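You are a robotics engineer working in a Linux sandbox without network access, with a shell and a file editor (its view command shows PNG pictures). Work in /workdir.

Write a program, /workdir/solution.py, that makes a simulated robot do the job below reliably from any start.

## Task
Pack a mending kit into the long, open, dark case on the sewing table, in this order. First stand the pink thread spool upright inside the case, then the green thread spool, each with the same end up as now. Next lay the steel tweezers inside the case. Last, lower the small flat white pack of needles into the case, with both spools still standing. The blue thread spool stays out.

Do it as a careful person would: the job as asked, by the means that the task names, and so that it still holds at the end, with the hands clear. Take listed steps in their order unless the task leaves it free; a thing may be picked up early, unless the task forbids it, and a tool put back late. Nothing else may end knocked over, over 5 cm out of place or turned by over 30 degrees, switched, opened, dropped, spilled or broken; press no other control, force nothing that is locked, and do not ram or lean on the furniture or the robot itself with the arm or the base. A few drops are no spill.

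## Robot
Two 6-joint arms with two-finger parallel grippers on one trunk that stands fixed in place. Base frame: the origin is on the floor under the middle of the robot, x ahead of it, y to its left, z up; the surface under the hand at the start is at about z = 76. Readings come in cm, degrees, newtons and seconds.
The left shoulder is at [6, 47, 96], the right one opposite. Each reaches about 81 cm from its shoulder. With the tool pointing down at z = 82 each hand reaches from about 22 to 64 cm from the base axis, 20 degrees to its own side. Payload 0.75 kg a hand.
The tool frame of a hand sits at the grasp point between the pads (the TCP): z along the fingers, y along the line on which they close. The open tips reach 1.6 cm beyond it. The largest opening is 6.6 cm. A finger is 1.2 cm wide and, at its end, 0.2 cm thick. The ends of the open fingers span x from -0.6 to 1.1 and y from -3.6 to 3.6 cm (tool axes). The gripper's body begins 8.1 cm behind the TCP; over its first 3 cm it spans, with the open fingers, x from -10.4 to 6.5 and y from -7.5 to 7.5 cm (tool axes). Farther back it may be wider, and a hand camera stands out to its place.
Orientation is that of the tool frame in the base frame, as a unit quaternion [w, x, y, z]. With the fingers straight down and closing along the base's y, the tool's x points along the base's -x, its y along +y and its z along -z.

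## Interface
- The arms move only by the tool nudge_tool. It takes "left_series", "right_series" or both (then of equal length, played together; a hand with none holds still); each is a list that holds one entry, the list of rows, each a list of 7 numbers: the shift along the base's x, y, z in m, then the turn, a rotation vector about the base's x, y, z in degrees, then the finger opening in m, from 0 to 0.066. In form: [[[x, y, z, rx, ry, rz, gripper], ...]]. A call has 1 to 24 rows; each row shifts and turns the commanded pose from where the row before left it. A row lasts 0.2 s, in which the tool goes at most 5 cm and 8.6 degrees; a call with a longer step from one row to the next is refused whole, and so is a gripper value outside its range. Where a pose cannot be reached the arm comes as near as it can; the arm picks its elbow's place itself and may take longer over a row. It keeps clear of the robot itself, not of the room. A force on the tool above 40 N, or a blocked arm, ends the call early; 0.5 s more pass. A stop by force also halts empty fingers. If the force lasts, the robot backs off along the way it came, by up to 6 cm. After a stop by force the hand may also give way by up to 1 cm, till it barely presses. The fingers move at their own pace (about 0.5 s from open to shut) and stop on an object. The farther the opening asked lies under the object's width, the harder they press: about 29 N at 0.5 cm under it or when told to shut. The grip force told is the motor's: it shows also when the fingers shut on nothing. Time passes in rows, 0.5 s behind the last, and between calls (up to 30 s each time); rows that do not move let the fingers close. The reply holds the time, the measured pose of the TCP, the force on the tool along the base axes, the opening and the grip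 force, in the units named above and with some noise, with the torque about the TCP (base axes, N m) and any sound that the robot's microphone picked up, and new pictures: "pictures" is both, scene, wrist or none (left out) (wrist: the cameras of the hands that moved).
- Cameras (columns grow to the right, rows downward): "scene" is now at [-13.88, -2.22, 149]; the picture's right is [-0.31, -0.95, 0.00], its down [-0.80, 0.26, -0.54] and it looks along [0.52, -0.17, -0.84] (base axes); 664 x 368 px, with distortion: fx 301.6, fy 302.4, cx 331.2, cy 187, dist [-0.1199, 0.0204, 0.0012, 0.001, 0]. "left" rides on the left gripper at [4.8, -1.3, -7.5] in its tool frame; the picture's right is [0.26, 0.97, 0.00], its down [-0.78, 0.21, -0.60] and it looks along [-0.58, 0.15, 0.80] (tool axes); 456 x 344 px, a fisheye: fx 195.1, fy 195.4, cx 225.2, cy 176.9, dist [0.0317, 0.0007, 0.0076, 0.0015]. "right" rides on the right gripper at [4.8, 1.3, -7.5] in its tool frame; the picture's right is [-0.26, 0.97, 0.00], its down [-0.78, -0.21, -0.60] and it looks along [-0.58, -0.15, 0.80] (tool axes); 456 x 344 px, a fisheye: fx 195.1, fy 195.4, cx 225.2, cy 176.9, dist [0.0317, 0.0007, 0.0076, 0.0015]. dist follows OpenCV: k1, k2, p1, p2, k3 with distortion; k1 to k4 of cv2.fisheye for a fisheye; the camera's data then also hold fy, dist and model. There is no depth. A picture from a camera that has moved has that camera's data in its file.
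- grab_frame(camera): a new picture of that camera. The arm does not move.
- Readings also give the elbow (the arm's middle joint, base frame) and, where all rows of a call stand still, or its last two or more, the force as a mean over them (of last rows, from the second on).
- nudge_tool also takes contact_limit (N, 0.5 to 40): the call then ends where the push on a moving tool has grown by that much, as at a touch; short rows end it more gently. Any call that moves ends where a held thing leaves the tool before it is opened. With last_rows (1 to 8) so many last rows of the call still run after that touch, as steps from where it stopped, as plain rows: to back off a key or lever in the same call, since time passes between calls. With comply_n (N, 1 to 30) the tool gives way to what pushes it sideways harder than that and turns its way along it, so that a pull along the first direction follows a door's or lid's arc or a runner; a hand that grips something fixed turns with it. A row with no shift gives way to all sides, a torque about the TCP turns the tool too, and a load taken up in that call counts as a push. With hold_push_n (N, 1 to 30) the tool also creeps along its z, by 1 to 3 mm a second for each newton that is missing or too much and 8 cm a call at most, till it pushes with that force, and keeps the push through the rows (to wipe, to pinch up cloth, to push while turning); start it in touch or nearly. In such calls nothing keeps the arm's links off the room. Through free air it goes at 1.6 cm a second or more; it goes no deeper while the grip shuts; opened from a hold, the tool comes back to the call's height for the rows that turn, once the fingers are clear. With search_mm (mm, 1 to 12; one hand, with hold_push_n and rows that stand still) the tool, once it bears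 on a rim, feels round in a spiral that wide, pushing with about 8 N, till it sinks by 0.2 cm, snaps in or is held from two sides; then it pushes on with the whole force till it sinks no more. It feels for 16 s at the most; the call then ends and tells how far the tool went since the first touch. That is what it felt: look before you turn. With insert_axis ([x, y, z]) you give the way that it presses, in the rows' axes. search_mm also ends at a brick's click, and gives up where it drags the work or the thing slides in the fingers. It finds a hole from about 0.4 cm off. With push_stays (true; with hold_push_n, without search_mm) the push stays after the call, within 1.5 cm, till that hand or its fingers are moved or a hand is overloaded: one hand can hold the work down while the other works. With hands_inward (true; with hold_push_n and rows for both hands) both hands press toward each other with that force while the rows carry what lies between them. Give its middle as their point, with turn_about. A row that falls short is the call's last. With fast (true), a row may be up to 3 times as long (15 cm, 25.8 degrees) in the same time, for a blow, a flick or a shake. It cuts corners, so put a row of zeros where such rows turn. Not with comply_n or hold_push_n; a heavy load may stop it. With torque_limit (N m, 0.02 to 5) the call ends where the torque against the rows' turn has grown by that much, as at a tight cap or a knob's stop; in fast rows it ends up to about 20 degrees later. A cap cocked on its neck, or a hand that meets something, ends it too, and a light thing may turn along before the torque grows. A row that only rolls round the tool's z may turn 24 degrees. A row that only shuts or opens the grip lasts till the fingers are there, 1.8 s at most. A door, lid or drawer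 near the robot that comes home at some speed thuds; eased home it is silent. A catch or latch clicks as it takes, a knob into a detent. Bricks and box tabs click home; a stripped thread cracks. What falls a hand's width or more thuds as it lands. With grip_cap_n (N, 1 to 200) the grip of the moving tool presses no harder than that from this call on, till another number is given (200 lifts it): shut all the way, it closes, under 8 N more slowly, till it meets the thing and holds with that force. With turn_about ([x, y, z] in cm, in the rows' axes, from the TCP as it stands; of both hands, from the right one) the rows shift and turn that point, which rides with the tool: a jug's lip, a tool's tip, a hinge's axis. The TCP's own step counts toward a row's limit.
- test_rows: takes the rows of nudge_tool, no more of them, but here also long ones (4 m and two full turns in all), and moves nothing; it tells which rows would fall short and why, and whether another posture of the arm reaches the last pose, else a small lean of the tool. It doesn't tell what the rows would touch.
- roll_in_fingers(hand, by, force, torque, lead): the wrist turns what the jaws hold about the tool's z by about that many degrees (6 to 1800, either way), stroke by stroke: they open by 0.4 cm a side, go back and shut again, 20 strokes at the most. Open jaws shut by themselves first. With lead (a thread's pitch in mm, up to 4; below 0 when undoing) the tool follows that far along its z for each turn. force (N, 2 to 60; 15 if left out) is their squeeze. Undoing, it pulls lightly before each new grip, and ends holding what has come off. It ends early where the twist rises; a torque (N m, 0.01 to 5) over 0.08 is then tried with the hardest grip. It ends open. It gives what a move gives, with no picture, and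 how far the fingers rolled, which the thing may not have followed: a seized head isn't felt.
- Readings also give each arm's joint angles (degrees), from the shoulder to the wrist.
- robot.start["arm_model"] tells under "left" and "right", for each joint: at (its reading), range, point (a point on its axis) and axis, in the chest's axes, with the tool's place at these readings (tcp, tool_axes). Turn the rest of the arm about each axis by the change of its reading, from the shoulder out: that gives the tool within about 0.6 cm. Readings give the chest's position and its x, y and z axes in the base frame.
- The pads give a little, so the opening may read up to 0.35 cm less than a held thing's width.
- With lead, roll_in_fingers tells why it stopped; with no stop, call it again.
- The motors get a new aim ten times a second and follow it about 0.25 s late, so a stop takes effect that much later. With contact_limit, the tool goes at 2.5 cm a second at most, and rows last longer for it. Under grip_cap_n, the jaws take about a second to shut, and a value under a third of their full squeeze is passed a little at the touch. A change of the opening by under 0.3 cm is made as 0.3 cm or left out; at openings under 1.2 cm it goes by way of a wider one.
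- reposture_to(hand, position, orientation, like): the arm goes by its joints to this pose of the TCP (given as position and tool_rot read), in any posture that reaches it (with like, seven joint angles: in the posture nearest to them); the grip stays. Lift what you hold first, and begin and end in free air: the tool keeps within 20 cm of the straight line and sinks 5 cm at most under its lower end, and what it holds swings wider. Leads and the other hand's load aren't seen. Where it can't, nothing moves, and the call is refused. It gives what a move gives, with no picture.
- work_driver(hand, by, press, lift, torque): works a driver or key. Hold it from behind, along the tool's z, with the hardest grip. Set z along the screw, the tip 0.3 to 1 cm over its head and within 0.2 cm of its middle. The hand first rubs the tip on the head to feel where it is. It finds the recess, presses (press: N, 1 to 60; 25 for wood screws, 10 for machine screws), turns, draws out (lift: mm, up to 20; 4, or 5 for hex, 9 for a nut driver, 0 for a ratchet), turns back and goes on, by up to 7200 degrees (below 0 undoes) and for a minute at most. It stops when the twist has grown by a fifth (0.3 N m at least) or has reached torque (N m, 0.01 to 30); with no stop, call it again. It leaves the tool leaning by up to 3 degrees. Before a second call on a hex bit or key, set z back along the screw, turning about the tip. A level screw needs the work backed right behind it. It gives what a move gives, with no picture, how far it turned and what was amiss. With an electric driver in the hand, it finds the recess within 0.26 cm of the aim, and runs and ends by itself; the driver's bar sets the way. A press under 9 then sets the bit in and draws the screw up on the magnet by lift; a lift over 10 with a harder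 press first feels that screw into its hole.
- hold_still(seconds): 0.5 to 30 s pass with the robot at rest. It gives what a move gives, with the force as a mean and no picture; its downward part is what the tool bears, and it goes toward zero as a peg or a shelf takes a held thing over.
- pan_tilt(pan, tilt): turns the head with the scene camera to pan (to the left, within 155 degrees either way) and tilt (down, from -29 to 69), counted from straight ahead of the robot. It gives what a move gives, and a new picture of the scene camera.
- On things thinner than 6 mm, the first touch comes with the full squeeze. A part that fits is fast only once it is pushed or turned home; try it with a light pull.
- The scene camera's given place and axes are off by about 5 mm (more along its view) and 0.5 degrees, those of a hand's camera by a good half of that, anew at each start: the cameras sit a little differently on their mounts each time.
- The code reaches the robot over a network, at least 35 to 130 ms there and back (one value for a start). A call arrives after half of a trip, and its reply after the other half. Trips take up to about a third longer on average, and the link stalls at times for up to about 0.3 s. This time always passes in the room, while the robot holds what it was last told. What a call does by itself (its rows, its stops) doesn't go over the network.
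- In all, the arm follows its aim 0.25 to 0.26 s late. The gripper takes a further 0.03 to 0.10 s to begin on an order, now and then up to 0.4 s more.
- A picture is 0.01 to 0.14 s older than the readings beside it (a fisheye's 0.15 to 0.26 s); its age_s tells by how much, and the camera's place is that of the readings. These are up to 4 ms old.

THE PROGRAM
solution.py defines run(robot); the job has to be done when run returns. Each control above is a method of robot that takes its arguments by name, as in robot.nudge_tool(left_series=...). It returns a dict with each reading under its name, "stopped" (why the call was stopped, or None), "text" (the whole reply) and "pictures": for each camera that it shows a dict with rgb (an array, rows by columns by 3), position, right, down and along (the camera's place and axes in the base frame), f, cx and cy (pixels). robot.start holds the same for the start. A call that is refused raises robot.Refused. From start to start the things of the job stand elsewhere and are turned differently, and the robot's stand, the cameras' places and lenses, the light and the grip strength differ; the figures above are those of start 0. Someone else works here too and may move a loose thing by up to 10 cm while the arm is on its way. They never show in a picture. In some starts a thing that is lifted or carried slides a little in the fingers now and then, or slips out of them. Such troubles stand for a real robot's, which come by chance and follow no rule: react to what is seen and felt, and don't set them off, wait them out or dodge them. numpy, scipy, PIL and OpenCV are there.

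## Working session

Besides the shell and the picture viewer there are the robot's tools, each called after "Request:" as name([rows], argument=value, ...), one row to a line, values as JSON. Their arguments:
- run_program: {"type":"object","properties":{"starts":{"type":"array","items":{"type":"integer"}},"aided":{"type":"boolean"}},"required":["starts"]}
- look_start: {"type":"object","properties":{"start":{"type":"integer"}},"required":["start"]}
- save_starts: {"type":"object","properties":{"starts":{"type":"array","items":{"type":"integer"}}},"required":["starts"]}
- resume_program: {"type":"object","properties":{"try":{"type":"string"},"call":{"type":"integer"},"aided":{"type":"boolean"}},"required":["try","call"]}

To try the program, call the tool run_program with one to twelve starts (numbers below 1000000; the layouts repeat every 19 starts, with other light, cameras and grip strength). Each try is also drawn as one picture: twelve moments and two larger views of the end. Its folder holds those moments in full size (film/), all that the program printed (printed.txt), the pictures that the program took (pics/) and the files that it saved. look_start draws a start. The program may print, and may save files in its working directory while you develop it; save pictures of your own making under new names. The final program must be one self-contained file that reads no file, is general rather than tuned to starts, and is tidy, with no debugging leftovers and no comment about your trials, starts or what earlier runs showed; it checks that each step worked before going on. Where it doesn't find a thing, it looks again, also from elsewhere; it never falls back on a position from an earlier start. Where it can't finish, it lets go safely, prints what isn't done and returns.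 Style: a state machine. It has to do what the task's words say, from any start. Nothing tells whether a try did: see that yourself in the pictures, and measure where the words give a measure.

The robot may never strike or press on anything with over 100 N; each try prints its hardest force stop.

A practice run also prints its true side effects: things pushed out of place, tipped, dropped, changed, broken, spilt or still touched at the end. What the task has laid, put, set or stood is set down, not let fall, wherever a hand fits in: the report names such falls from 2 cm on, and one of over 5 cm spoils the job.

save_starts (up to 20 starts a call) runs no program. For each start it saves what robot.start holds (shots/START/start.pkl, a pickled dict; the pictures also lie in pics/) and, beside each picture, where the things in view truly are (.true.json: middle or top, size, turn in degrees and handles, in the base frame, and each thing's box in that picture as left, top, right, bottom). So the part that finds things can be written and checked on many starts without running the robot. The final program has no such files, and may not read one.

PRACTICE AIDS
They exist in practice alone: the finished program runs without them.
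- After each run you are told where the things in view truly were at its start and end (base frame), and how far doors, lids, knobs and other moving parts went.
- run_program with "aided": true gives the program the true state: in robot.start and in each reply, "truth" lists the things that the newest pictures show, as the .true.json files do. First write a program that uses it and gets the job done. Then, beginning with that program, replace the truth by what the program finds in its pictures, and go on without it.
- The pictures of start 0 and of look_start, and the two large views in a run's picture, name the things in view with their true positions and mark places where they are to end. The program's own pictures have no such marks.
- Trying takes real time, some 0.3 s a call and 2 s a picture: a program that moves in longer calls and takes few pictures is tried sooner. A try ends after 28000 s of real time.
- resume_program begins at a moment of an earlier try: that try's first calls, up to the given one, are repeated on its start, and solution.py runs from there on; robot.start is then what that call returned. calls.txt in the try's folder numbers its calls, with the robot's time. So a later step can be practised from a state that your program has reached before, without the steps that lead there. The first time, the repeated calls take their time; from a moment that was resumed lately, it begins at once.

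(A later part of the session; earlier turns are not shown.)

```bash
cd /workdir && sed -n 1,420p core.py
```

```text
"""Pack the mending kit: pink spool, green spool, tweezers, needle pack into the dark case.

Units are cm and degrees, in the base frame. The parts, in order: models and kinematics, planning,
seeing, moving an arm, and the state machine that does the job.
"""
import cv2
import numpy as np
from scipy.spatial.transform import Rotation

# ------------------------------------------------------------------------------------------ models

HANDS = ('left', 'right')
ORDER = ('pink', 'green', 'tweezers', 'pack')
SPOOLS = ('pink', 'green', 'blue')
SMALL = ('tweezers', 'pack', *SPOOLS)
TITLE = {'pink': 'pink spool', 'green': 'green spool', 'blue': 'blue spool', 'tweezers': 'tweezers',
         'pack': 'needle pack', 'case': 'case', 'machine': 'sewing machine'}

# Length, width and height. The fingers close across the width.
SIZE = {'case': (31.0, 10.5, 8.6), 'tweezers': (12.0, 0.9, 0.8), 'pack': (5.5, 3.0, 0.8),
        **dict.fromkeys(SPOOLS, (2.8, 2.8, 4.3))}
TABLE, WALL = 76.0, 0.4
FLOOR, RIM = TABLE + WALL, TABLE + SIZE['case'][2]
INSIDE = np.array(SIZE['case'][:2]) / 2 - WALL

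# The machine and its fittings as (x0, x1, y0, y1, z0, z1). Their frame has its origin under the
# handwheel, x toward the back of the table and y toward the needle.
MACHINE = (
    (-9.3, 9.3, 2.8, 51, 76, 76.8),                                         # bed
    (-5.5, 6.6, 4.2, 19, 76, 88), (-5.3, 6.6, 4.2, 49, 87, 99.3),           # pillar, arm
    (-5.3, 5.5, 38, 49, 76, 106), (-3, 5, 19, 38, 99, 103),                 # head, bobbin winder
    (-4.4, 4.6, 2.2, 4.5, 88, 98.3), (-9.3, -5, 8, 24.5, 86.5, 92),         # belt cover, lever
    (0.5, 7.5, 5, 17.5, 99.3, 103), (5.5, 8, 6, 16.5, 103, 106.8),          # keys, display
    (12.3, 20.5, -9.3, -1.3, 76, 81.6), (14.5, 18.5, -7.3, -3.3, 81, 84),   # switch box, knob
    (1, 12.5, -0.2, 3, 76, 78.5), (5, 7.2, 2.2, 4.5, 76, 100),              # rod, cable
    (24.5, 32.5, -30, -8.8, 76, 99), (27.5, 29.5, -20.3, -18.3, 76, 135),   # thread stand
    (23.5, 33, -48.5, -38, 76, 88), (27, 33, -46, -40, 76, 135))            # socket
WHEEL = ((-4, 4, -0.9, 2.2, 89.5, 97.5), (-3.5, 3.5, -1.75, 0, 90, 97))
FREE_TOP = (-21.5, 17, -54.3, 55)       # the part of the table where loose things can be
DECK = (-40, 16.8, -63, 63, 60, 83.3)

SHOULDER = {'left': np.array([6., 47, 96]), 'right': np.array([6., -47, 96])}
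LINKS = np.array([[0, 0, 0], [5.955, 0, 30], [30, 0, 0], [0, 0, 0], [0, 0, 0], [20, 0, 0]])
JOINT_AXES = (2, 1, 1, 0, 1, 0)
JOINT_MIN = np.array([-150, -95, -55, -165, -100, -168])
JOINT_MAX = np.array([150, 66, 80, 165, 121, 168])
FLANGE = np.array([[0., 0, 1], [0, 1, 0], [-1, 0, 0]])
UP = np.array([0., 0, 1])
FULL_OPEN = 6.6
# In the tool frame: roughly where a hand's camera is, and a line of its sight that passes the fingers.
LENS, SIGHT = np.array([4.8, 0, -7.5]), np.array([-0.68, 0, 0.73])


def turn(axis, degrees):
    """Rotation matrices about base axis 0, 1 or 2."""
    angle = np.radians(degrees)
    a, b = (axis + 1) % 3, (axis + 2) % 3
    matrix = np.zeros(np.shape(angle) + (3, 3))
    matrix[..., axis, axis] = 1
    matrix[..., a, a] = matrix[..., b, b] = np.cos(angle)
    matrix[..., b, a] = np.sin(angle)
    matrix[..., a, b] = -np.sin(angle)
    return matrix


def spin_of(matrix):
    """The rotation vector of a matrix."""
    return Rotation.from_matrix(matrix).as_rotvec(degrees=True)


def apply(matrices, vectors):
    return np.einsum('...ij,...j->...i', matrices, vectors)


def unit(vectors):
    return vectors / np.maximum(np.linalg.norm(vectors, axis=-1, keepdims=True), 1e-9)


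def wrap(degrees, period=360):
    return (degrees + period / 2) % period - period / 2


def grid(*axes):
    return np.stack(np.meshgrid(*axes, indexing='ij'), -1).reshape(-1, len(axes)).astype(float)


def from_frame(frame, points):
    """Points of a level frame (x, y, yaw) in the base frame; heights stay as they are."""
    return np.asarray(points, float) @ turn(2, frame[2]).T + [frame[0], frame[1], 0]


def to_frame(frame, points):
    return (np.asarray(points, float) - [frame[0], frame[1], 0]) @ turn(2, frame[2])


def tool_axes(yaw, tilt):
    """The tool with its closing line level and its fingers leaning toward the yaw by the tilt."""
    return turn(2, yaw) @ turn(1, 180 - np.asarray(tilt, float))


def chain(hand, joints):
    """For each joint the end of its link, and the axes of that link."""
    point, axes, ends, frames = SHOULDER[hand], np.eye(3), [], []
    for k, axis in enumerate(JOINT_AXES):
        axes = axes @ turn(axis, joints[..., k])
        point = point + axes @ LINKS[k]
        ends.append(point)
        frames.append(axes)
    return ends, frames


def forward(hand, joints):
    ends, frames = chain(hand, joints)
    return ends[-1], frames[-1] @ FLANGE


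def inverse(hand, position, axes, like=None):
    """Joint angles with the elbow up, and the wrist nearest to like, or else least rolled.

    A pose out of reach gives a straight elbow, which lies beyond the limits.
    """
    upper, fore = np.linalg.norm(LINKS[1]), LINKS[2, 0]
    crank = np.arctan2(LINKS[1, 0], LINKS[1, 2])
    x, y, z = np.moveaxis(position - LINKS[5, 0] * axes[..., 2] - SHOULDER[hand], -1, 0)
    span = np.sqrt(x * x + y * y + z * z)
    lift = np.arccos(np.clip((upper ** 2 + span ** 2 - fore ** 2) / (2 * upper * span), -1, 1))
    bend = np.arccos(np.clip((upper ** 2 + fore ** 2 - span ** 2) / (2 * upper * fore), -1, 1))
    waist, shoulder, elbow = np.degrees(
        [np.arctan2(y, x), np.arctan2(np.hypot(x, y), z) - lift - crank, np.pi / 2 - bend + crank])
    m = np.swapaxes(turn(2, waist) @ turn(1, shoulder + elbow), -1, -2) @ axes @ FLANGE.T
    roll, bend, twist = np.degrees([np.arctan2(m[..., 1, 0], -m[..., 2, 0]), np.arccos(np.clip(m[..., 0, 0], -1, 1)),
                                    np.arctan2(m[..., 0, 1], m[..., 0, 2])])
    near_roll, near_twist = (0, 0) if like is None else (like[..., 3], like[..., 5])
    flip = np.abs(wrap(roll - near_roll)) > (100 if like is None else 90)
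    return np.stack([waist, shoulder, elbow, near_roll + wrap(roll + 180 * flip - near_roll),
                     np.where(flip, -bend, bend), near_twist + wrap(twist + 180 * flip - near_twist)], -1)


def within_limits(joints):
    """True where all joints are in range and the wrist is not nearly straight."""
    return np.all((joints >= JOINT_MIN) & (joints <= JOINT_MAX), axis=-1) & (np.abs(joints[..., 4]) > 14)


def finger_points(opening):
    """Points on both fingers, in the tool frame."""
    points = []
    for z in (1.6, 0.7, -0.3, -1.4, -2.5, -3.6, -4.7, -5.8, -6.9):
        low, high = (-0.1 - 0.41 * (1.6 - z), 0.86 + 0.31 * (1.6 - z)) if z > -5.5 else (-2.1, 2.1)
        thick = np.interp(z, (-5.5, -3, 1.6), (2.85, 2.25, 0.2))
        points += [(x, side * (opening / 2 + y), z) for side in (1, -1)
                   for x, y in ((low, 0), (high, 0), (low, thick), (high, thick), ((low + high) / 2, thick))]
    return np.array(points)


def body_spheres(hand):
    """The gripper behind its fingers as spheres (x, y, z, radius), in the tool frame."""
    lens = -1.3 if hand == 'left' else 1.3
    return np.vstack([
        grid((-2, 2), np.linspace(-7.5, 7.5, 11), [-7.4], [0]), grid((-2, 2), (-7.5, 7.5), [-9.8], [0]),
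        grid((2.8, 4.6, 6.4), (lens - 1.2, lens + 1.2), (-7.3, -9.1), [0]),
        grid([-1.2], [0], [-11], [3.2]), grid((-5.5, -7.5, -9.6), (-0.8, 0.8), [-12.2], [2]),
        grid([0], [0], (-14, -17, -20), [3.4])])


def solid(frame, extent, grow=0., radius=0.):
    """A box as (x, y, z, yaw, half sizes, radius), from its extent in a level frame.

    A positive radius rounds its upright edges, a negative one those along its y.
    """
    low, high = np.array(extent[::2], float), np.array(extent[1::2], float)
    return np.r_[from_frame(frame, (low + high) / 2), frame[2], (high - low) / 2 + grow, radius]


def thing_solid(name, pose, base, grow=0.):
    length, width, height = SIZE[name]
    extent = (-length / 2, length / 2, -width / 2, width / 2, base, base + height)
    return solid(pose, extent, grow, width / 2 if name in SPOOLS else 0.)


def case_walls(pose, thick=1.8):
    """The walls, thickened outward so that none can slip between two points of the gripper."""
    a, b = INSIDE
    return [solid(pose, extent + (TABLE, RIM)) for extent in (
        (a, a + thick, -b, b), (-a - thick, -a, -b, b),
        (-a - thick, a + thick, b, b + thick), (-a - thick, a + thick, -b - thick, -b))]


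def fixed_solids(machine, grow=0.):
    wheel = [solid(machine, extent, grow, extent[0] - grow) for extent in WHEEL]
    return [solid(machine, extent, grow) for extent in MACHINE] + wheel + [solid((0, 0, 0), DECK)]


def distance(box, x, y, z):
    """Signed distance from points to one solid."""
    cx, cy, cz, yaw, hx, hy, hz, radius = box.astype(x.dtype)
    cos, sin = np.cos(np.radians(yaw)), np.sin(np.radians(yaw))
    x, y = x - cx, y - cy
    a, b, rise = np.abs(x * cos + y * sin) - hx, np.abs(y * cos - x * sin) - hy, np.abs(z - cz) - hz
    if radius < 0:
        b, rise, radius = rise, b, -radius
    return corner_distance(corner_distance(a + radius, b + radius) - radius, rise)


def corner_distance(a, b):
    return np.sqrt(np.maximum(a, 0) ** 2 + np.maximum(b, 0) ** 2) + np.minimum(np.maximum(a, b), 0)


def clearance(points, solids, radii=0., far=4.):
    """For each set of spheres (N, P, 3) its least distance to the solids, up to far."""
    least = np.full(len(points), float(far))
    if len(points):
        x, y, z = np.moveaxis(points, -1, 0).astype(np.float32, order='C')
        middle = points.mean(1)
        bound = (np.linalg.norm(points - middle[:, None], axis=-1) + radii).max(1)
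        for box in solids:
            near = np.flatnonzero(distance(box, *middle.T) - bound < least)
            if len(near):
                gaps = distance(box, x[near], y[near], z[near]) - np.float32(radii)
                least[near] = np.minimum(least[near], gaps.min(1))
    return least


def blocked(eye, points, solids):
    """True where a solid lies between the eye and a point (3, ...)."""
    hidden = np.zeros(points.shape[1:], bool)
    for box in solids:
        axes = turn(2, box[3])
        start, half = (eye - box[:3]) @ axes, box[4:7]
        rays = axes.T @ (points.reshape(3, -1) - eye[:, None]) + 1e-9
        near, far = (-half - start)[:, None] / rays, (half - start)[:, None] / rays
        enter, leave = np.minimum(near, far).max(0), np.maximum(near, far).min(0)
        hidden |= ((enter < leave) & (enter < 1) & (enter > 0)).reshape(hidden.shape)
    return hidden


def arm_gaps(hand, joints, opening, solids, load=None):
    """Clearance of the fingers with their load, of the gripper's body and of the arm's links."""
    ends, frames = chain(hand, joints)
    to_base = np.swapaxes(frames[-1] @ FLANGE, -1, -2)
    fingers = finger_points(opening) @ to_base + ends[-1][:, None]
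    if load is not None:
        fingers = np.concatenate([fingers, load @ to_base + ends[-1][:, None]], 1)
    spheres = body_spheres(hand)
    body = spheres[:, :3] @ to_base + ends[-1][:, None]
    share = np.linspace(0, 1, 10)[:, None]
    links = ends[1][:, None] * (1 - share) + ends[2][:, None] * share
    above_table = (body[..., 2] - spheres[:, 3]).min(1) - TABLE - 0.5
    return np.stack([clearance(fingers, solids),
                     np.minimum(clearance(body, solids, spheres[:, 3]), above_table),
                     clearance(links, solids, 3.5)], -1)


def arm_hulls(hand, joints, opening):
    """Convex sets of points round an arm's links, fingers and gripper."""
    ends, frames = chain(hand, joints)
    cube, spheres = grid(*[(-1, 1)] * 3), body_spheres(hand)
    body = (spheres[:, None, :3] + spheres[:, None, 3:] * cube).reshape(-1, 3)
    links = [np.vstack([start + 3 * cube, end + 3 * cube]) for start, end in zip(ends, ends[1:3])]
    return links + [points @ (frames[-1] @ FLANGE).T + ends[-1] for points in (finger_points(opening), body)]


def thing_points(name):
    """Points round the foot and the top of a thing, from the middle of its foot."""
    length, width, height = SIZE[name]
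    if name in SPOOLS:
        ring = turn(2, np.arange(0, 360, 45)) @ [width / 2, 0, 0]
        return np.vstack([ring, ring + height * UP])
    along = np.linspace(-length / 2, length / 2, round(length / 1.5) + 1)
    return grid(along, (-width / 2, width / 2), [0])


# ---------------------------------------------------------------------------------------- planning

# A hold is a way to have a thing in the hand at its support: the place under the thing's middle, its yaw,
# the tilt of the grip, and the pitch and roll of the thing itself (it may touch with one edge only).
# Then comes the way out: its first leg leans from straight up toward the tool's own axis, and its second
# leg has a slope along the base's x and y.
X, Y, Z, YAW, TILT, PITCH, ROLL, LEAN, OUT_X, OUT_Y = range(10)
TILTS = np.arange(-55., 66, 5)
HOVER = 10.5
EASY_SPAN = 57.5
MIN_GAP, GOOD_GAP = 0.3, 1.3
REGRASP_COST, STACKING_COST, UNFIT = 12., 35., 150.


def first_leg(name):
    """How far back the fingertips are clear of the thing."""
    return 3.3 if name in SPOOLS else 1.7


def pick_opening(name):
    return SIZE[name][1] + 1.9


def release_opening(name):
    return SIZE[name][1] + (1.2 if name in SPOOLS else 0.8)


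def foot_in_tool(name, tilt):
    """Where the middle of a thing's foot lies in the tool frame, when it is gripped at that tilt."""
    up = tool_axes(0, tilt)[..., 2, :]
    if name in SPOOLS:
        return np.array([0.4, 0, 0.6]) - 2.9 * up
    return np.array([0.4, 0, 1.6]) - (0.1 + 0.5 * np.abs(up[..., :1])) * up


def load_points(name, tilt, foot=None):
    """A gripped thing's points in the tool frame."""
    foot = foot_in_tool(name, tilt) if foot is None else foot
    return thing_points(name) @ tool_axes(0, tilt) + foot[..., None, :]


def rise(name, holds):
    """How high the middle of a thing stays when its lowest edge, or a fingertip, is down."""
    slopes = np.abs(np.sin(np.radians(holds[..., [PITCH, ROLL]])))
    return slopes @ [SIZE[name][0] / 2, release_opening(name) / 2]


def hold_pose(name, hand, holds, back=0., foot=None):
    """The tool's position and axes at a hold, or so far back on the way out of it."""
    axes = turn(2, holds[..., YAW]) @ turn(0, holds[..., ROLL]) @ tool_axes(0, holds[..., TILT] + holds[..., PITCH])
    foot = foot_in_tool(name, holds[..., TILT]) if foot is None else foot
    position = holds[..., :3] + rise(name, holds)[..., None] * UP - apply(axes, foot)
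    if back == 0:
        return position, axes
    lean = holds[..., LEAN, None]
    way = min(back, first_leg(name)) * unit((1 - lean) * UP - lean * axes[..., 2]) \
        + max(back - first_leg(name), 0) * unit(holds[..., [OUT_X, OUT_Y, X]] * [1, 1, 0] + UP)
    # Where the way out would stretch the arm further, the tool leans toward the shoulder instead.
    wrist = position - LINKS[5, 0] * axes[..., 2] - SHOULDER[hand]
    excess = np.linalg.norm(wrist + way, axis=-1) - np.maximum(np.linalg.norm(wrist, axis=-1), EASY_SPAN)
    sway = unit(np.cross(axes[..., 2], wrist + way)) * np.clip(excess, 0, 3)[..., None] / 18
    return position + way, Rotation.from_rotvec(sway).as_matrix() @ axes if sway.size else axes


def footprint(name, holds):
    """For each hold, points on the floor of the case that the thing will cover."""
    points = thing_points(name)
    points = np.vstack([points, points * [1, 0, 1]]) * [1, 1, 0]
    return points @ np.swapaxes(turn(2, holds[:, YAW]), -1, -2) + holds[:, None, :3] * [1, 1, 0] + (FLOOR + 0.4) * UP


def stacking_cost(name, holds, solids):
    """A thing should come to lie on the floor of the case, not on another thing."""
    return STACKING_COST * np.clip(1 - 2 * clearance(footprint(name, holds), solids, far=0.5), 0, 1)


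def gap_cost(gaps):
    return 5 * np.maximum(GOOD_GAP - gaps, 0) ** 2 + (gaps < MIN_GAP) * UNFIT * (1 + MIN_GAP - gaps)


def hold_costs(name, hand, holds, opening, solids, foot=None):
    """How awkward each hold is with its way out: UNFIT or more if it collides, infinite if hopeless."""
    down = inverse(hand, *hold_pose(name, hand, holds, 0, foot))
    joints = np.stack([down] + [inverse(hand, *hold_pose(name, hand, holds, back, foot), down)
                                for back in np.linspace(first_leg(name), HOVER, 4)])
    smooth = np.abs(np.diff(joints, axis=0)).max((0, 2)) < 30
    alive = np.flatnonzero(within_limits(joints).all(0) & smooth)
    gaps = np.full((len(holds), 3), 4.)
    for k, step in enumerate(joints):
        load = load_points(name, holds[alive, TILT], foot) if k or np.any(holds[:, Z] > TABLE) else None
        gaps[alive] = np.minimum(gaps[alive], arm_gaps(hand, step[alive], opening, solids, load))
        alive = alive[gaps[alive].min(1) > -1.2]
    stretch = -joints[..., 2].min(0)
    posture = (np.maximum(stretch - 36, 0) / 14) ** 2 + (np.maximum(stretch - 46, 0) / 4) ** 2 \
        + (np.maximum(35 - np.abs(joints[..., 4]).min(0), 0) / 14) ** 2 + 2 * (down[:, 4] < 0) \
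        + (down[:, 3] / 90) ** 2 + (down[:, 5] / 200) ** 2 + (holds[:, TILT] / (40 if name in SPOOLS else 30)) ** 2
    detour = 0.2 * holds[:, LEAN] + 0.5 * np.hypot(holds[:, OUT_X], holds[:, OUT_Y])
    fall = rise(name, holds) + np.maximum(holds[:, Z] - FLOOR, 0)
    roughness = (6 if name in SPOOLS else 2) * fall + 3 * fall ** 2 + 2 * np.maximum(holds[:, Z] - FLOOR, 0) \
        + np.where(fall > 3.6, np.inf, 15 * (fall > 1.6))
    costs = np.full(len(holds), np.inf)
    costs[alive] = (posture + detour + roughness + gap_cost(gaps).sum(1))[alive]
    if np.any(holds[:, Z] > FLOOR):
        costs[alive] += stacking_cost(name, holds[alive], solids)
    return costs


def evolve(judge, seeds, steps, cell, rounds, rng, keep=130):
    """Improve holds by random steps, keeping the best of each cell. Returns those that fit, and their costs."""
    def thin(pool):
        pool = pool[np.argsort(pool[:, -1])]
        pool = pool[np.sort(np.unique(np.round(pool[:, :-1] / cell), axis=0, return_index=True)[1])]
        return pool[np.argsort(pool[:, -1] - rng.exponential(2, len(pool)))[:keep]]

    def judged(holds):
        holds[:, YAW] %= 360
        holds[:, LEAN] = np.clip(holds[:, LEAN], 0, 1.3)
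        rows = np.column_stack(judge(holds))
        return rows[np.isfinite(rows[:, -1])]

    pool = thin(judged(seeds))
    for spread in np.geomspace(1, 0.2, rounds):
        if len(pool):
            parents = pool[(len(pool) * rng.random(400) ** 1.5).astype(int), :-1]
            shifts = rng.normal(size=parents.shape) * steps * spread * (rng.random(parents.shape) < 0.7)
            pool = thin(np.vstack([pool, judged(parents + shifts)]))
    pool = pool[pool[:, -1] < UNFIT]
    return pool[:, :-1], pool[:, -1]


def snap(values, choices):
    """For each value the index of the nearest choice."""
    return np.abs(values[:, None] - choices).argmin(1)


def table_holds(name, hand, spot, solids, rng, tilts=TILTS, foot=None, rounds=8):
    """For a thing at (x, y, z, yaw): the cheapest hold at each tilt, as {tilt: (cost, hold)}."""
    def judge(holds):
        holds[:, TILT] = tilts[snap(holds[:, TILT], tilts)]
        shallow = 0 if is_spool else (holds[:, ROLL] / 2.5) ** 2
        return holds, hold_costs(name, hand, holds, pick_opening(name), solids, foot) + shallow

    is_spool = name in SPOOLS
    yaws = np.arange(0, 360, 15) if is_spool else spot[3] + np.array([0, 180])
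    seeds = grid(*spot[:3, None], yaws, tilts, [0], [0], [0, 1], [0], [0])
    if not rounds or judge(seeds)[1].min() < 1:
        rounds = 0
    else:
        detours = seeds[rng.integers(len(seeds), size=1500)]
```

```bash
cd /workdir && sed -n 420,900p core.py
```

```text
        detours = seeds[rng.integers(len(seeds), size=1500)]
        detours[:, OUT_X:] = rng.normal(0, 1.2, (1500, 2))
        seeds = np.vstack([seeds, detours])
    steps = np.array([0, 0, 0, 10 * is_spool, 6, 0, 4, 0.4, 0.8, 0.8])
    cell = np.array([np.inf] * 3 + [45, 5] + [np.inf] * 5)
    holds, costs = evolve(judge, seeds, steps, cell, rounds, rng)
    return {holds[k, TILT]: (costs[k], holds[k]) for k in np.argsort(-costs)}


def case_holds(name, hand, case, solids, grip_costs, favourite, rng, foot=None):
    """A varied choice of holds that set a thing down in the case, with their costs; some are near the favourite."""
    tilts, base_costs = np.array(list(grip_costs)), np.array(list(grip_costs.values()))

    def judge(holds):
        holds[:, Z] = np.maximum(holds[:, Z], FLOOR)
        holds[:, TILT] = tilts[snap(holds[:, TILT], tilts)]
        holds = holds[np.all(np.abs(to_frame(case, footprint(name, holds))[..., :2]) < INSIDE - 0.5, axis=(1, 2))]
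        holds = holds[within_limits(inverse(hand, *hold_pose(name, hand, holds, 0, foot)))][:600]
        costs = hold_costs(name, hand, holds, release_opening(name), solids, foot)
        return holds, costs + base_costs[snap(holds[:, TILT], tilts)]

    slant = {'tweezers': (0.7, 8, 2), 'pack': (0.7, 10, 9)}.get(name, (0, 0, 0))
    steps = np.array([1.5, 1.5, slant[0], 14, 7, *slant[1:], 0, 0, 0])
    count = 15000
    seeds = rng.normal(size=(count, 10)) * steps * [0, 0, 1, 0, 3, 1, 1, 0, 0, 0]
    places = rng.uniform(-1, 1, (count, 3)) * [INSIDE[0], INSIDE[1] * (1 if name in SPOOLS else 0.6), 0]
    seeds[:, :3] += from_frame(case, places) + FLOOR * UP
    seeds[:, YAW] = rng.uniform(0, 360, count)
    cell = np.array([1.4, 1.4, 1.5, 60] + [np.inf] * 6)
    holds, costs = evolve(judge, seeds, steps, cell, 5 if name in SPOOLS else 9, rng)
    if favourite is not None:
        near, near_costs = judge(favourite + rng.normal(size=(120, 10)) * steps * np.linspace(0, 0.5, 120)[:, None])
        holds, costs = np.vstack([holds, near]), np.r_[costs, near_costs]
    return holds[costs < UNFIT], costs[costs < UNFIT]


def polish(name, hand, hold, steps, opening, solids, rng, foot=None):
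    """The hold, changed by a few steps where that gives it more room. None if it does not fit."""
    changes = rng.normal(size=(400, len(hold))) * np.linspace(0, 1.5, 400)[:, None] * (steps > 0)
    holds = hold + changes * steps
    holds[:, Z] = np.maximum(holds[:, Z], min(hold[Z], FLOOR))
    costs = hold_costs(name, hand, holds, opening, solids, foot) + 0.4 * np.linalg.norm(changes, axis=1)
    return holds[costs.argmin()] if costs.min() < UNFIT else None


def crowding(first, first_holds, second, second_holds):
    """The cost of setting the second thing down at each hold, with the first lying at each of its own."""
    position, axes = hold_pose(second, None, second_holds)
    fingers = finger_points(release_opening(second))
    fingers = fingers[fingers[:, 2] > (-5 if first in SPOOLS else -1)] @ np.swapaxes(axes, -1, -2)
    resting = thing_points(second) @ np.swapaxes(turn(2, second_holds[:, YAW]), -1, -2)
    points = np.concatenate([fingers + position[:, None], resting + second_holds[:, None, :3]], 1)
    lying = [[thing_solid(first, hold[[X, Y, YAW]], FLOOR, 0.15)] for hold in first_holds]
    return np.array([gap_cost(clearance(points, solids, far=GOOD_GAP)) + stacking_cost(second, second_holds, solids)
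                     for solids in lying])


def combine(choices, rng):
    """Of {name: (holds, costs)}, in the order of packing: the holds that go best together, and their cost."""
    names = list(choices)
    tables = {(a, b): crowding(a, choices[a][0], b, choices[b][0])
              for k, a in enumerate(names) for b in names[k + 1:]}
    picked = {name: rng.integers(len(choices[name][1]), size=800) for name in names}
    for name in names[::-1] * 4:
        costs = np.tile(choices[name][1], (800, 1))
        for (a, b), table in tables.items():
            if name in (a, b):
                costs += table[picked[a]] if name == b else table.T[picked[b]]
        picked[name] = costs.argmin(1)
    totals = sum(choices[name][1][picked[name]] for name in names) \
        + sum(table[picked[a], picked[b]] for (a, b), table in tables.items())
    return {name: picked[name][totals.argmin()] for name in names}, totals.min()


def plan_places(grip_costs, case, solids, plan, rng, foot=None):
    """Hands and holds {name: (hand, hold)} that put these things into the case, improving on an earlier plan.

    The grips are given as {name: {(hand, tilt): cost}}, and foot is that of the first thing if it is in the hand.
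    """
    for _ in range(5):
        choices, hands = {}, {}
        for k, (name, costs) in enumerate(grip_costs.items()):
            found = {hand: case_holds(name, hand, case, solids,
                                      {tilt: cost for (other, tilt), cost in costs.items() if other == hand},
                                      plan[name][1] if name in plan else None, rng, None if k else foot)
                     for hand in sorted({hand for hand, _ in costs})}
            hands[name] = [hand for hand, (holds, _) in found.items() for _ in holds]
            if hands[name]:
                choices[name] = tuple(np.concatenate(part) for part in zip(*found.values()))
        picked, total = combine(choices, rng) if choices else ({}, np.inf)
        plan = {name: (hands[name][k], choices[name][0][k]) for name, k in picked.items()}
        if len(plan) == len(grip_costs) and total < 10 + 5 * len(plan):
            break
    return plan


def table_spots(name, machine, solids, near):
    """Free places (x, y, z, yaw) on the table, the nearest first."""
    x0, _, y0, _ = FREE_TOP
    points = from_frame(machine, grid(np.arange(x0 + 5, 10, 4), np.arange(y0 + 8, 12, 4), [TABLE + 1]))
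    points = points[clearance(points[:, None], solids, far=20) > SIZE[name][0] / 2 + 2.5]
    points = points[np.argsort(np.linalg.norm(points[:, :2] - near[:2], axis=1))]
    yaws = [0] if name in SPOOLS else range(0, 180, 30)
    return [np.array([x, y, TABLE, yaw]) for x, y, _ in points for yaw in yaws]


def plan_regrasp(name, grips, wanted, spots, solids, rng, foot=None):
    """Which of the grips {(hand, tilt): cost} to use, and the hold at which to put the thing down again,
    so that it can be taken with the wanted grip."""
    best, tried = (np.inf, None, None), 0
    for spot in spots:
        again = table_holds(name, wanted[0], spot, solids, rng, np.array([wanted[1]]), rounds=0)
        for hand in {hand for hand, _ in grips if again}:
            tilts = np.array([tilt for other, tilt in grips if other == hand])
            for tilt, (cost, hold) in table_holds(name, hand, spot, solids, rng, tilts, foot, 0).items():
                cost += grips[hand, tilt] + again[wanted[1]][0] + 0.05 * tried
                best = min(best, (cost, (hand, tilt), hold), key=lambda entry: entry[0])
        tried += np.isfinite(best[0])
        if tried > (10 if name in SPOOLS else 30):
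            break
    return best[1:]


def vantage(hand, start, point, opening, solids, screens, load, shun, rng):
    """A posture from which the hand's camera sees a point, away from the camera places to shun; or None."""
    axes, reach = tool_axes(rng.uniform(0, 360, 2000), rng.uniform(-45, 25, 2000)), rng.uniform(22, 38, 2000)
    eyes = point - reach[:, None] * (axes @ SIGHT)
    joints = inverse(hand, eyes - axes @ LENS, axes)
    costs = reach / 12 + 4 * (point[2] - eyes[:, 2]) / reach + np.abs(joints - start) @ [2, 1, 1, 1, 1, 0.5] / 150
    for eye in shun:
        costs += 3 * (np.linalg.norm(eyes[:, :2] - eye[:2], axis=1) < 8)
    fit = within_limits(joints) & (joints[:, 4] > 0) & (joints[:, 2] > -40) & ~blocked(point, eyes.T, screens)
    fit[fit] = route_margins(hand, joints[fit], opening, solids, load).min(1) > 2.5
    return joints[fit][costs[fit].argmin()] if fit.any() else None


def route_margins(hand, joints, opening, solids, load):
    """The arm's clearances, and how far the fingers and their load are above the case's rim."""
    carried = finger_points(opening) if load is None else np.vstack([finger_points(opening), load])
    position, axes = forward(hand, joints)
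    lowest = position[:, 2] + (axes[:, 2] @ carried.T).min(1)
    return np.c_[arm_gaps(hand, joints, opening, solids, load), lowest - RIM]


def joint_line(start, goal, step=2.):
    count = int(np.abs((goal - start) * [1, 1, 1, 0.5, 0.5, 0.4]).max() / step) + 1
    return np.linspace(start, goal, count + 1)[1:]


def plan_route(hand, start, goal, opening, solids, load, rng):
    """The corners of a free way through the joints from start to goal, or None.

    Away from its ends the way keeps well clear of the solids, and above the height of the case's rim.
    """
    def margins(joints):
        return forward(hand, joints)[0], route_margins(hand, joints, opening, solids, load)

    def raised(joints, amount):
        return np.clip(joints + amount * np.array([0, -1, 0.4, 0, 0.6, 0]), JOINT_MIN, JOINT_MAX)

    routes = [(start, goal)] + [(start, raised((start + goal) / 2, amount), goal) for amount in (5, 10, 20)]
    routes += [(start, raised(start, amount), raised(goal, amount), goal) for amount in (6, 12, 20, 30, 45)]
    for spread in np.linspace(4, 30, 400):
        corners = [raised(end + rng.normal(0, spread, 6) * [0.6, 0.6, 1, 0.4, 0.6, 0.6], spread * rng.random())
                   for end in (start, goal)]
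        routes.append((start, *corners, goal))
    ends, end_margins = margins(np.array([start, goal]))
    for route in routes:
        places, found = margins(np.vstack([joint_line(a, b) for a, b in zip(route, route[1:])]))
        away = np.linalg.norm(places[:, None] - ends, axis=-1)
        if np.all(found >= np.minimum(2.2, (end_margins - 0.4 + 0.15 * away[..., None]).min(1))):
            return route
    return None


# ------------------------------------------------------------------------------------------ seeing

# A tint is a set of weights on the logarithms of red, green and blue. Across the edge of a thing it
# falls by 1 or more, whatever the exposure and the colour cast.
LIGHT, WARM, GREEN, BLUE = np.array([[1 / 3, 1 / 3, 1 / 3], [1, -0.5, -0.5], [-0.5, 1, -0.5], [-0.5, -0.5, 1]])
WHITE, WOOD = LIGHT / 0.25 + WARM / 0.3, (WARM - BLUE) / 0.6

# An outline is a list of strokes. Each has a point on an edge, the edge's direction, a point to either side,
# a tint, and the normals of two faces: the edge shows where just one of them is turned to the camera.
POINT, ALONG, INNER, OUTER, TINT, FACE_A, FACE_B = range(7)


def strokes(points, along, outward, tint, depths, faces=(UP, -UP)):
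    points, outward = np.asarray(points, float), unit(np.asarray(outward, float))
    return np.stack(np.broadcast_arrays(points, along, points - depths[0] * outward, points + depths[1] * outward,
                                        tint, *faces), -2)


def paired(half, signs):
    """The strokes, each followed by its mirror image."""
    mirrored = half * signs
    mirrored[:, TINT] = half[:, TINT]
    return np.stack([half, mirrored], 1).reshape(-1, 7, 3)


def arc(centre, radius, angles, tint, depths):
    outward = turn(2, angles) @ [1, 0, 0]
    return strokes(centre + radius * outward, np.cross(UP, outward), outward, tint, depths)


def spool_outline(top, thread):
    """The top flange and the sides of the thread, for a camera toward the spool's x."""
    heights = np.array([0.8, 1.5, 2.2, 2.9])
    past_top = np.c_[heights - 4.3, 0 * heights, 0 * heights + 1.4]
    flange = paired(arc(4.3 * UP, 1.4, np.arange(0, 180, 22.5), top, (0.4, 0.45)), [-1, -1, 1])
    flange[:, FACE_A], flange[:, FACE_B] = (-0.3, 0, 1), 0
    sides = strokes(grid([0], [1.25], heights), UP, [0, 1, 0], thread, (0.5, 0.55), (UP, past_top))
    return np.vstack([flange, paired(sides, [1, -1, 1])])


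def tweezers_outline():
    x, tint = np.linspace(-5.4, 4.6, 11), WARM / 0.05
    half = np.interp(x, (1.8, 3.5, 6), (0.45, 0.33, 0.03))
    sides = strokes(np.c_[x, half, 0 * x + 0.55], np.c_[0 * x + 1, np.gradient(half, x), 0 * x], [0, 1, 0], tint,
                    (np.minimum(half, 0.19)[:, None], 0.28))
    butt = strokes(grid([-6], (0.05, 0.15, 0.25), [0.45]), [0, 1, 0], [-1, 0, 0], tint, (0.35, 0.4))
    tip = strokes(grid((5.6, 5.8), [0], [0.6]), [0, 1, 0], [1, 0, 0], tint, (0.8, 0.5))
    return paired(np.vstack([sides, butt, tip]), [1, -1, 1])


def pack_outline():
    length, width, height = SIZE['pack']
    return paired(np.vstack([
        strokes(grid(np.linspace(-2.3, 2.3, 6), [width / 2], [height]), [1, 0, 0], [0, 1, 0], WHITE, (0.22, 0.45)),
        strokes(grid([length / 2], np.linspace(-1.1, 1.1, 4), [height]), [0, 1, 0], [1, 0, 0], WHITE, (0.22, 0.45))]),
        [-1, -1, 1])


def case_outline():
    (length, width, height), tint, depths = SIZE['case'], -LIGHT / 0.7, (1., 1.)
    x, y, _ = np.eye(3)
    parts = []
    for level, face in ((height, UP), (0, -UP)):
        parts += [strokes(grid(np.linspace(-14, 14, 17), [width / 2], [level]), x, y, tint, depths, (face, y)),
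                  strokes(grid([length / 2], np.linspace(-3.9, 3.9, 7), [level]), y, x, tint, depths, (face, x))]
    return paired(np.vstack(parts), [-1, -1, 1])


KNOB = np.array([16.5, -5.3, 82.4])


def machine_outline():
    """The red knob, the three keys, and the red label on the pillar."""
    around, depths, label = np.arange(0, 360, 45), (0.6, 0.6), WARM / 0.4
    keys = [arc(np.array([2.6, y, 102.7]), 1.15, around, tint, depths)
            for y, tint in ((7.5, LIGHT / 0.5), (11.4, WOOD), (15.2, GREEN / 0.2))]
    return np.vstack(keys + [
        arc(KNOB, 1.6, np.linspace(50, 310, 10), WARM / 0.5, depths),
        strokes(grid([-5.4], (7.2, 9.2, 11.2), [79.3]), [0, 1, 0], UP, label, depths),
        strokes(grid([-5.4], (7.2, 9.2, 11.2), [77.0]), [0, 1, 0], -UP, label, depths),
        strokes(grid([-5.4], [6.2], (77.7, 78.6)), UP, [0, -1, 0], label, depths)])


def finger_outline(opening):
    """Three edges of each finger, in the tool frame."""
    parts = []
    for start, end, shares, outward in (
            ((0.86, 0.03, 1.6), (-0.105, 0.03, 1.6), np.linspace(0.25, 0.75, 3), (0, -1, 1)),
            ((-0.105, 0.03, 1.6), (-1.59, 0.03, -5.5), np.linspace(0.05, 0.6, 7), (-1, -1, 0)),
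            ((0.86, 0.21, 1.6), (1.81, 2.13, -3), np.linspace(0.05, 0.7, 7), (1, 1, 1))):
        along = np.subtract(end, start)
        points = start + shares[:, None] * along + [0, opening / 2, 0]
        parts.append(strokes(points, unit(along), outward, -LIGHT / 0.8, (0.2, 0.2)))
    return paired(np.vstack(parts), [1, -1, 1])


OUTLINES = {'machine': machine_outline(), 'case': case_outline(), 'tweezers': tweezers_outline(),
            'pack': pack_outline(), 'pink': spool_outline(WHITE, (WARM - GREEN) / 0.45),
            'green': spool_outline(WOOD, GREEN / 0.25), 'blue': spool_outline(WOOD, BLUE / 0.3)}
# The steps of a search along a thing, across it and in yaw.
STRIDES = {'machine': (0.6, 0.6, 3), 'case': (1.3, 1.3, 6), 'tweezers': (1.2, 0.35, 4), 'pack': (0.45, 0.45, 12),
           **dict.fromkeys(SPOOLS, (0.4, 0.4, 180))}


def frame_of(position, axes):
    """Homogeneous matrices."""
    frames = np.zeros(np.broadcast_shapes(np.shape(position)[:-1], np.shape(axes)[:-2]) + (4, 4))
    frames[..., :3, :3], frames[..., :3, 3], frames[..., 3, 3] = axes, position, 1
    return frames


def camera_frame(picture):
    axes = Rotation.from_matrix(np.column_stack([picture[key] for key in ('right', 'down', 'along')]))
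    return frame_of(np.array(picture['position'], float), axes.as_matrix())


def error_frame(errors):
    """The frames of small errors: three shifts, then a rotation vector."""
    return frame_of(errors[..., :3], Rotation.from_rotvec(errors[..., 3:], degrees=True).as_matrix())


def placed(frames, points):
    """The points (K, 3) of each frame (N, 4, 4), as (3, N, K)."""
    rows = np.swapaxes(frames[:, :3], 0, 1).reshape(-1, 4).astype(np.float32)
    return (rows @ np.c_[points, np.ones(len(points))].T.astype(np.float32)).reshape(3, len(frames), -1)


def discount(name, share):
    """What a match counts if only this share of the outline is in view. Many a streak looks like half the tweezers."""
    demand = 0.85 if name == 'tweezers' else 0.4
    return share / (demand + (1 - demand) * share)


def climb(score, starts, steps, rng, rounds=5):
    """Improve the best of the starts by shrinking random steps. Returns the best of all, and its score."""
    pool, scores = starts, score(starts)
    for spread in np.geomspace(1, 0.2, rounds):
        best = np.argsort(-scores)[:24]
        children = np.repeat(pool[best], 12, 0)
        children += spread * rng.normal(size=(len(children), len(steps))) @ steps
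        pool, scores = np.vstack([pool[best], children]), np.r_[scores[best], score(children)]
    return pool[np.argmax(scores)], scores.max()


class View:
    """One picture. Things are given to it as frames in the camera's axes."""

    def __init__(self, picture, arm=None):
        self.lens, self.hand = picture, arm and arm.hand
        self.mount = arm.mount if arm else camera_frame(picture)
        self.whole = np.log(cv2.GaussianBlur(picture['rgb'].astype(np.float32), (0, 0), 0.8) + 12)
        self.range = 160
        if arm:
            self.joints, self.opening, self.range = arm.joints, arm.opening, 55
            rows, columns = np.indices(self.whole.shape[:2])
            self.whole[(np.hypot(columns - picture['cx'], rows - picture['cy']) > 218) | (rows > 312)] = np.nan
        self.clear = self.whole

    def cover(self, frame, hulls):
        """Leave out what lies behind these convex sets of points in a frame."""
        mask = np.zeros(self.whole.shape[:2], np.uint8)
        for points in hulls:
            pixels = self.project(placed(frame[None], points))[0]
            cv2.fillConvexPoly(mask, cv2.convexHull(pixels.round().astype(np.int32)), 1)
        self.clear = np.where(cv2.dilate(mask, np.ones((7, 7), np.uint8))[..., None], np.float32('nan'), self.whole)

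    def project(self, points):
        x, y, z = points
        k = [float(value) for value in self.lens['dist']]
        if self.lens['model'] == 'fisheye':
            radius = np.sqrt(x * x + y * y) + 1e-6
            angle = np.minimum(np.arctan2(radius, z), 1.6)
            square = angle * angle
            scale = angle * (1 + square * (k[0] + square * (k[1] + square * (k[2] + square * k[3])))) / radius
            x, y = x * scale, y * scale
        else:
            z = np.maximum(z, 0.5 * np.sqrt(x * x + y * y) + 1e-6)
            a, b = x / z, y / z
            square = a * a + b * b
            scale = 1 + square * (k[0] + square * (k[1] + square * k[4])) + 2 * k[2] * b + 2 * k[3] * a
            x, y = a * scale + k[3] * square, b * scale + k[2] * square
        return np.stack([x * self.lens['f'] + self.lens['cx'], y * self.lens['fy'] + self.lens['cy']], -1)

    def colours(self, pixels, on_tool=False):
        return cv2.remap(self.whole if on_tool else self.clear, pixels.astype(np.float32, copy=False), None,
                         cv2.INTER_LINEAR, borderValue=(np.nan,) * 3)

    def showing(self, outline, frames):
        """Which strokes are edges for this camera."""
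        eyes = -np.einsum('nji,nj->ni', frames[:, :3, :3], frames[:, :3, 3]).astype(np.float32)
        a, b = (eyes @ outline[:, face].T.astype(np.float32) > np.sum(outline[:, face] * outline[:, POINT], 1)
                for face in (FACE_A, FACE_B))
        return a != b

    def steps(self, outline, frames, on_tool=False):
        """The step in colour across each stroke, in each frame; nan where it is out of the picture."""
        blur = max(1, np.linalg.norm(frames[:, :3, 3], axis=1).mean() / self.lens['f'] / 0.17)
        outside = outline[:, POINT] + blur * (outline[:, OUTER] - outline[:, POINT])
        inner, outer = (self.colours(self.project(placed(frames, points)), on_tool)
                        for points in (outline[:, INNER], outside))
        return inner - outer

    def edges(self, outline, frame, reach, on_tool=False):
        """For the strokes that have an edge within reach pixels: their points, its pixel and its normal."""
        pixels, ahead, outer = (self.project(placed(frame[None], points))[0] for points in (
            outline[:, POINT], outline[:, POINT] + 0.05 * outline[:, ALONG], outline[:, OUTER]))
        normals = unit(ahead - pixels)[:, ::-1] * [1, -1]
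        normals *= np.sign(np.sum(normals * (outer - pixels), 1, keepdims=True))
        offsets = np.arange(-reach - 2, reach + 2.1, 0.5)
        colours = np.exp(self.colours(pixels[:, None] + offsets[:, None] * normals[:, None], on_tool))
        level = np.fmax.reduce(colours, 1, keepdims=True) + np.fmin.reduce(colours, 1, keepdims=True)
        profiles = apply(2 * colours / level, outline[:, TINT])
        falls, offsets = np.nan_to_num(profiles[:, :-6] - profiles[:, 6:], nan=-9), offsets[3:-3]
        before, peak, after = falls[:, :-2], falls[:, 1:-1], falls[:, 2:]
        merit = np.minimum(peak, 1.2) * np.exp(-0.5 * (offsets[1:-1] / reach) ** 2)
        merit *= (peak >= before) & (peak > after) & (peak > 0.3) & (np.minimum(before, after) > -9)
        found = np.flatnonzero(merit.max(1) > 0)
        best = merit[found].argmax(1)
        before, peak, after = (values[found, best] for values in (before, peak, after))
        shifts = offsets[best + 1] + 0.25 * (before - after) / (before - 2 * peak + after)
        return outline[found, POINT], pixels[found] + shifts[:, None] * normals[found], normals[found]


# The unknowns, with how far each may be off at first. An arm has an offset on each joint, a slack that changes
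# as it travels, and an error in its camera's mount. A thing has x, y and yaw, or in the fingers the x and z of its
# foot and the tilt of the grip.
SLACK = np.array([0.15, 0.15, 0.15, 0.4, 0.4, 0.4])
SPREADS = {'scene': (0.5, 0.5, 0.8, 0.6, 0.6, 0.6), **dict.fromkeys(OUTLINES, (5, 5, 20)),
           **{(hand, part): spread for hand in HANDS for part, spread in (
               ('joints', (0.8, 0.8, 0.8, 2.5, 2.2, 3.5)), ('slack', SLACK), ('mount', (0.25,) * 3 + (0.3,) * 3))}}
SLOTS = {key: slice(end - len(spread), end)
         for (key, spread), end in zip(SPREADS.items(), np.cumsum([len(spread) for spread in SPREADS.values()]))}
REFUTED, CONFIRMED, DISCOVERED = 0.4, 0.5, 0.6
FEW_EDGES = 19


class World:
    """Where things, tools and cameras truly are: one Kalman filter, fed with the edges in the pictures."""

    def __init__(self, rng):
        self.rng = rng
        self.cov = np.diag(np.concatenate(list(SPREADS.values())) ** 2)
        self.mean = np.zeros(len(self.cov))
        self.known = set()
        self.missed = set()     # what the last picture should have shown, and did not
        self.glimpse = None     # from where the tweezers were seen, if they were seen from there only
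        self.held = self.holder = None
        self.heading = 0        # 180 if the held thing points against the hold's yaw
        self.travelled = dict.fromkeys(HANDS, 0.)
        self.finger_edges = dict.fromkeys(HANDS, FEW_EDGES)

    # What is known

    def pose(self, name):
        return self.mean[SLOTS[name]].copy()

    def inside(self, poses):
        """Whether each place is within the case."""
        if 'case' not in self.known:
            return np.zeros(np.shape(poses)[:-1], bool)
        return np.all(np.abs(to_frame(self.pose('case'), poses)[..., :2]) < INSIDE, axis=-1)

    def in_case(self, name):
        return name in self.known and name not in ('case', self.held) and self.inside(self.pose(name))

    def spot(self, name):
        x, y, yaw = self.pose(name)
        return np.array([x, y, FLOOR if self.in_case(name) else TABLE, yaw])

    def foot(self, name):
        return np.insert(self.pose(name)[:2], 1, 0) if name == self.held else None

    def held_tilt(self):
        return self.pose(self.held)[2]

    def carried(self):
        """Where the held thing is now: x, y and z of its foot, and its yaw."""
        tool = self.tools(self.holder.hand, self.holder.joints, self.mean[None])[0]
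        frame = tool @ self.frames(self.held, self.pose(self.held)[None])[0]
        return np.r_[frame[:3, 3], np.degrees(np.arctan2(-frame[0, 1], frame[1, 1]))]

    def load(self):
        return load_points(self.held, self.held_tilt(), self.foot(self.held)) if self.held else None

    def loose(self, without=()):
        return [name for name in SMALL if name in self.known and name not in (self.held, *without)]

    def solids(self, without=(), open_case=False):
        found = fixed_solids(self.pose('machine'), 0.3)
        found += [thing_solid(name, self.pose(name), self.spot(name)[2], 0.12) for name in self.loose(without)]
        if 'case' in self.known and 'case' not in without:
            case = self.pose('case')
            found += case_walls(case) if open_case else [thing_solid('case', case, TABLE, 0.1)]
        return found

    def screens(self, name):
        """The solids that can hide a thing."""
        if name in ('machine', 'fingers', self.held):
            return []
        found = fixed_solids(self.pose('machine'))
        found += [thing_solid(other, self.pose(other), self.spot(other)[2])
                  for other in self.loose([name]) if other in SPOOLS]
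        if self.held:
            *place, base = self.carried()[[0, 1, 3, 2]]
            found.append(thing_solid(self.held, place, base, 0.15))
        return found + (case_walls(self.pose('case'), WALL) if name != 'case' and 'case' in self.known else [])
```

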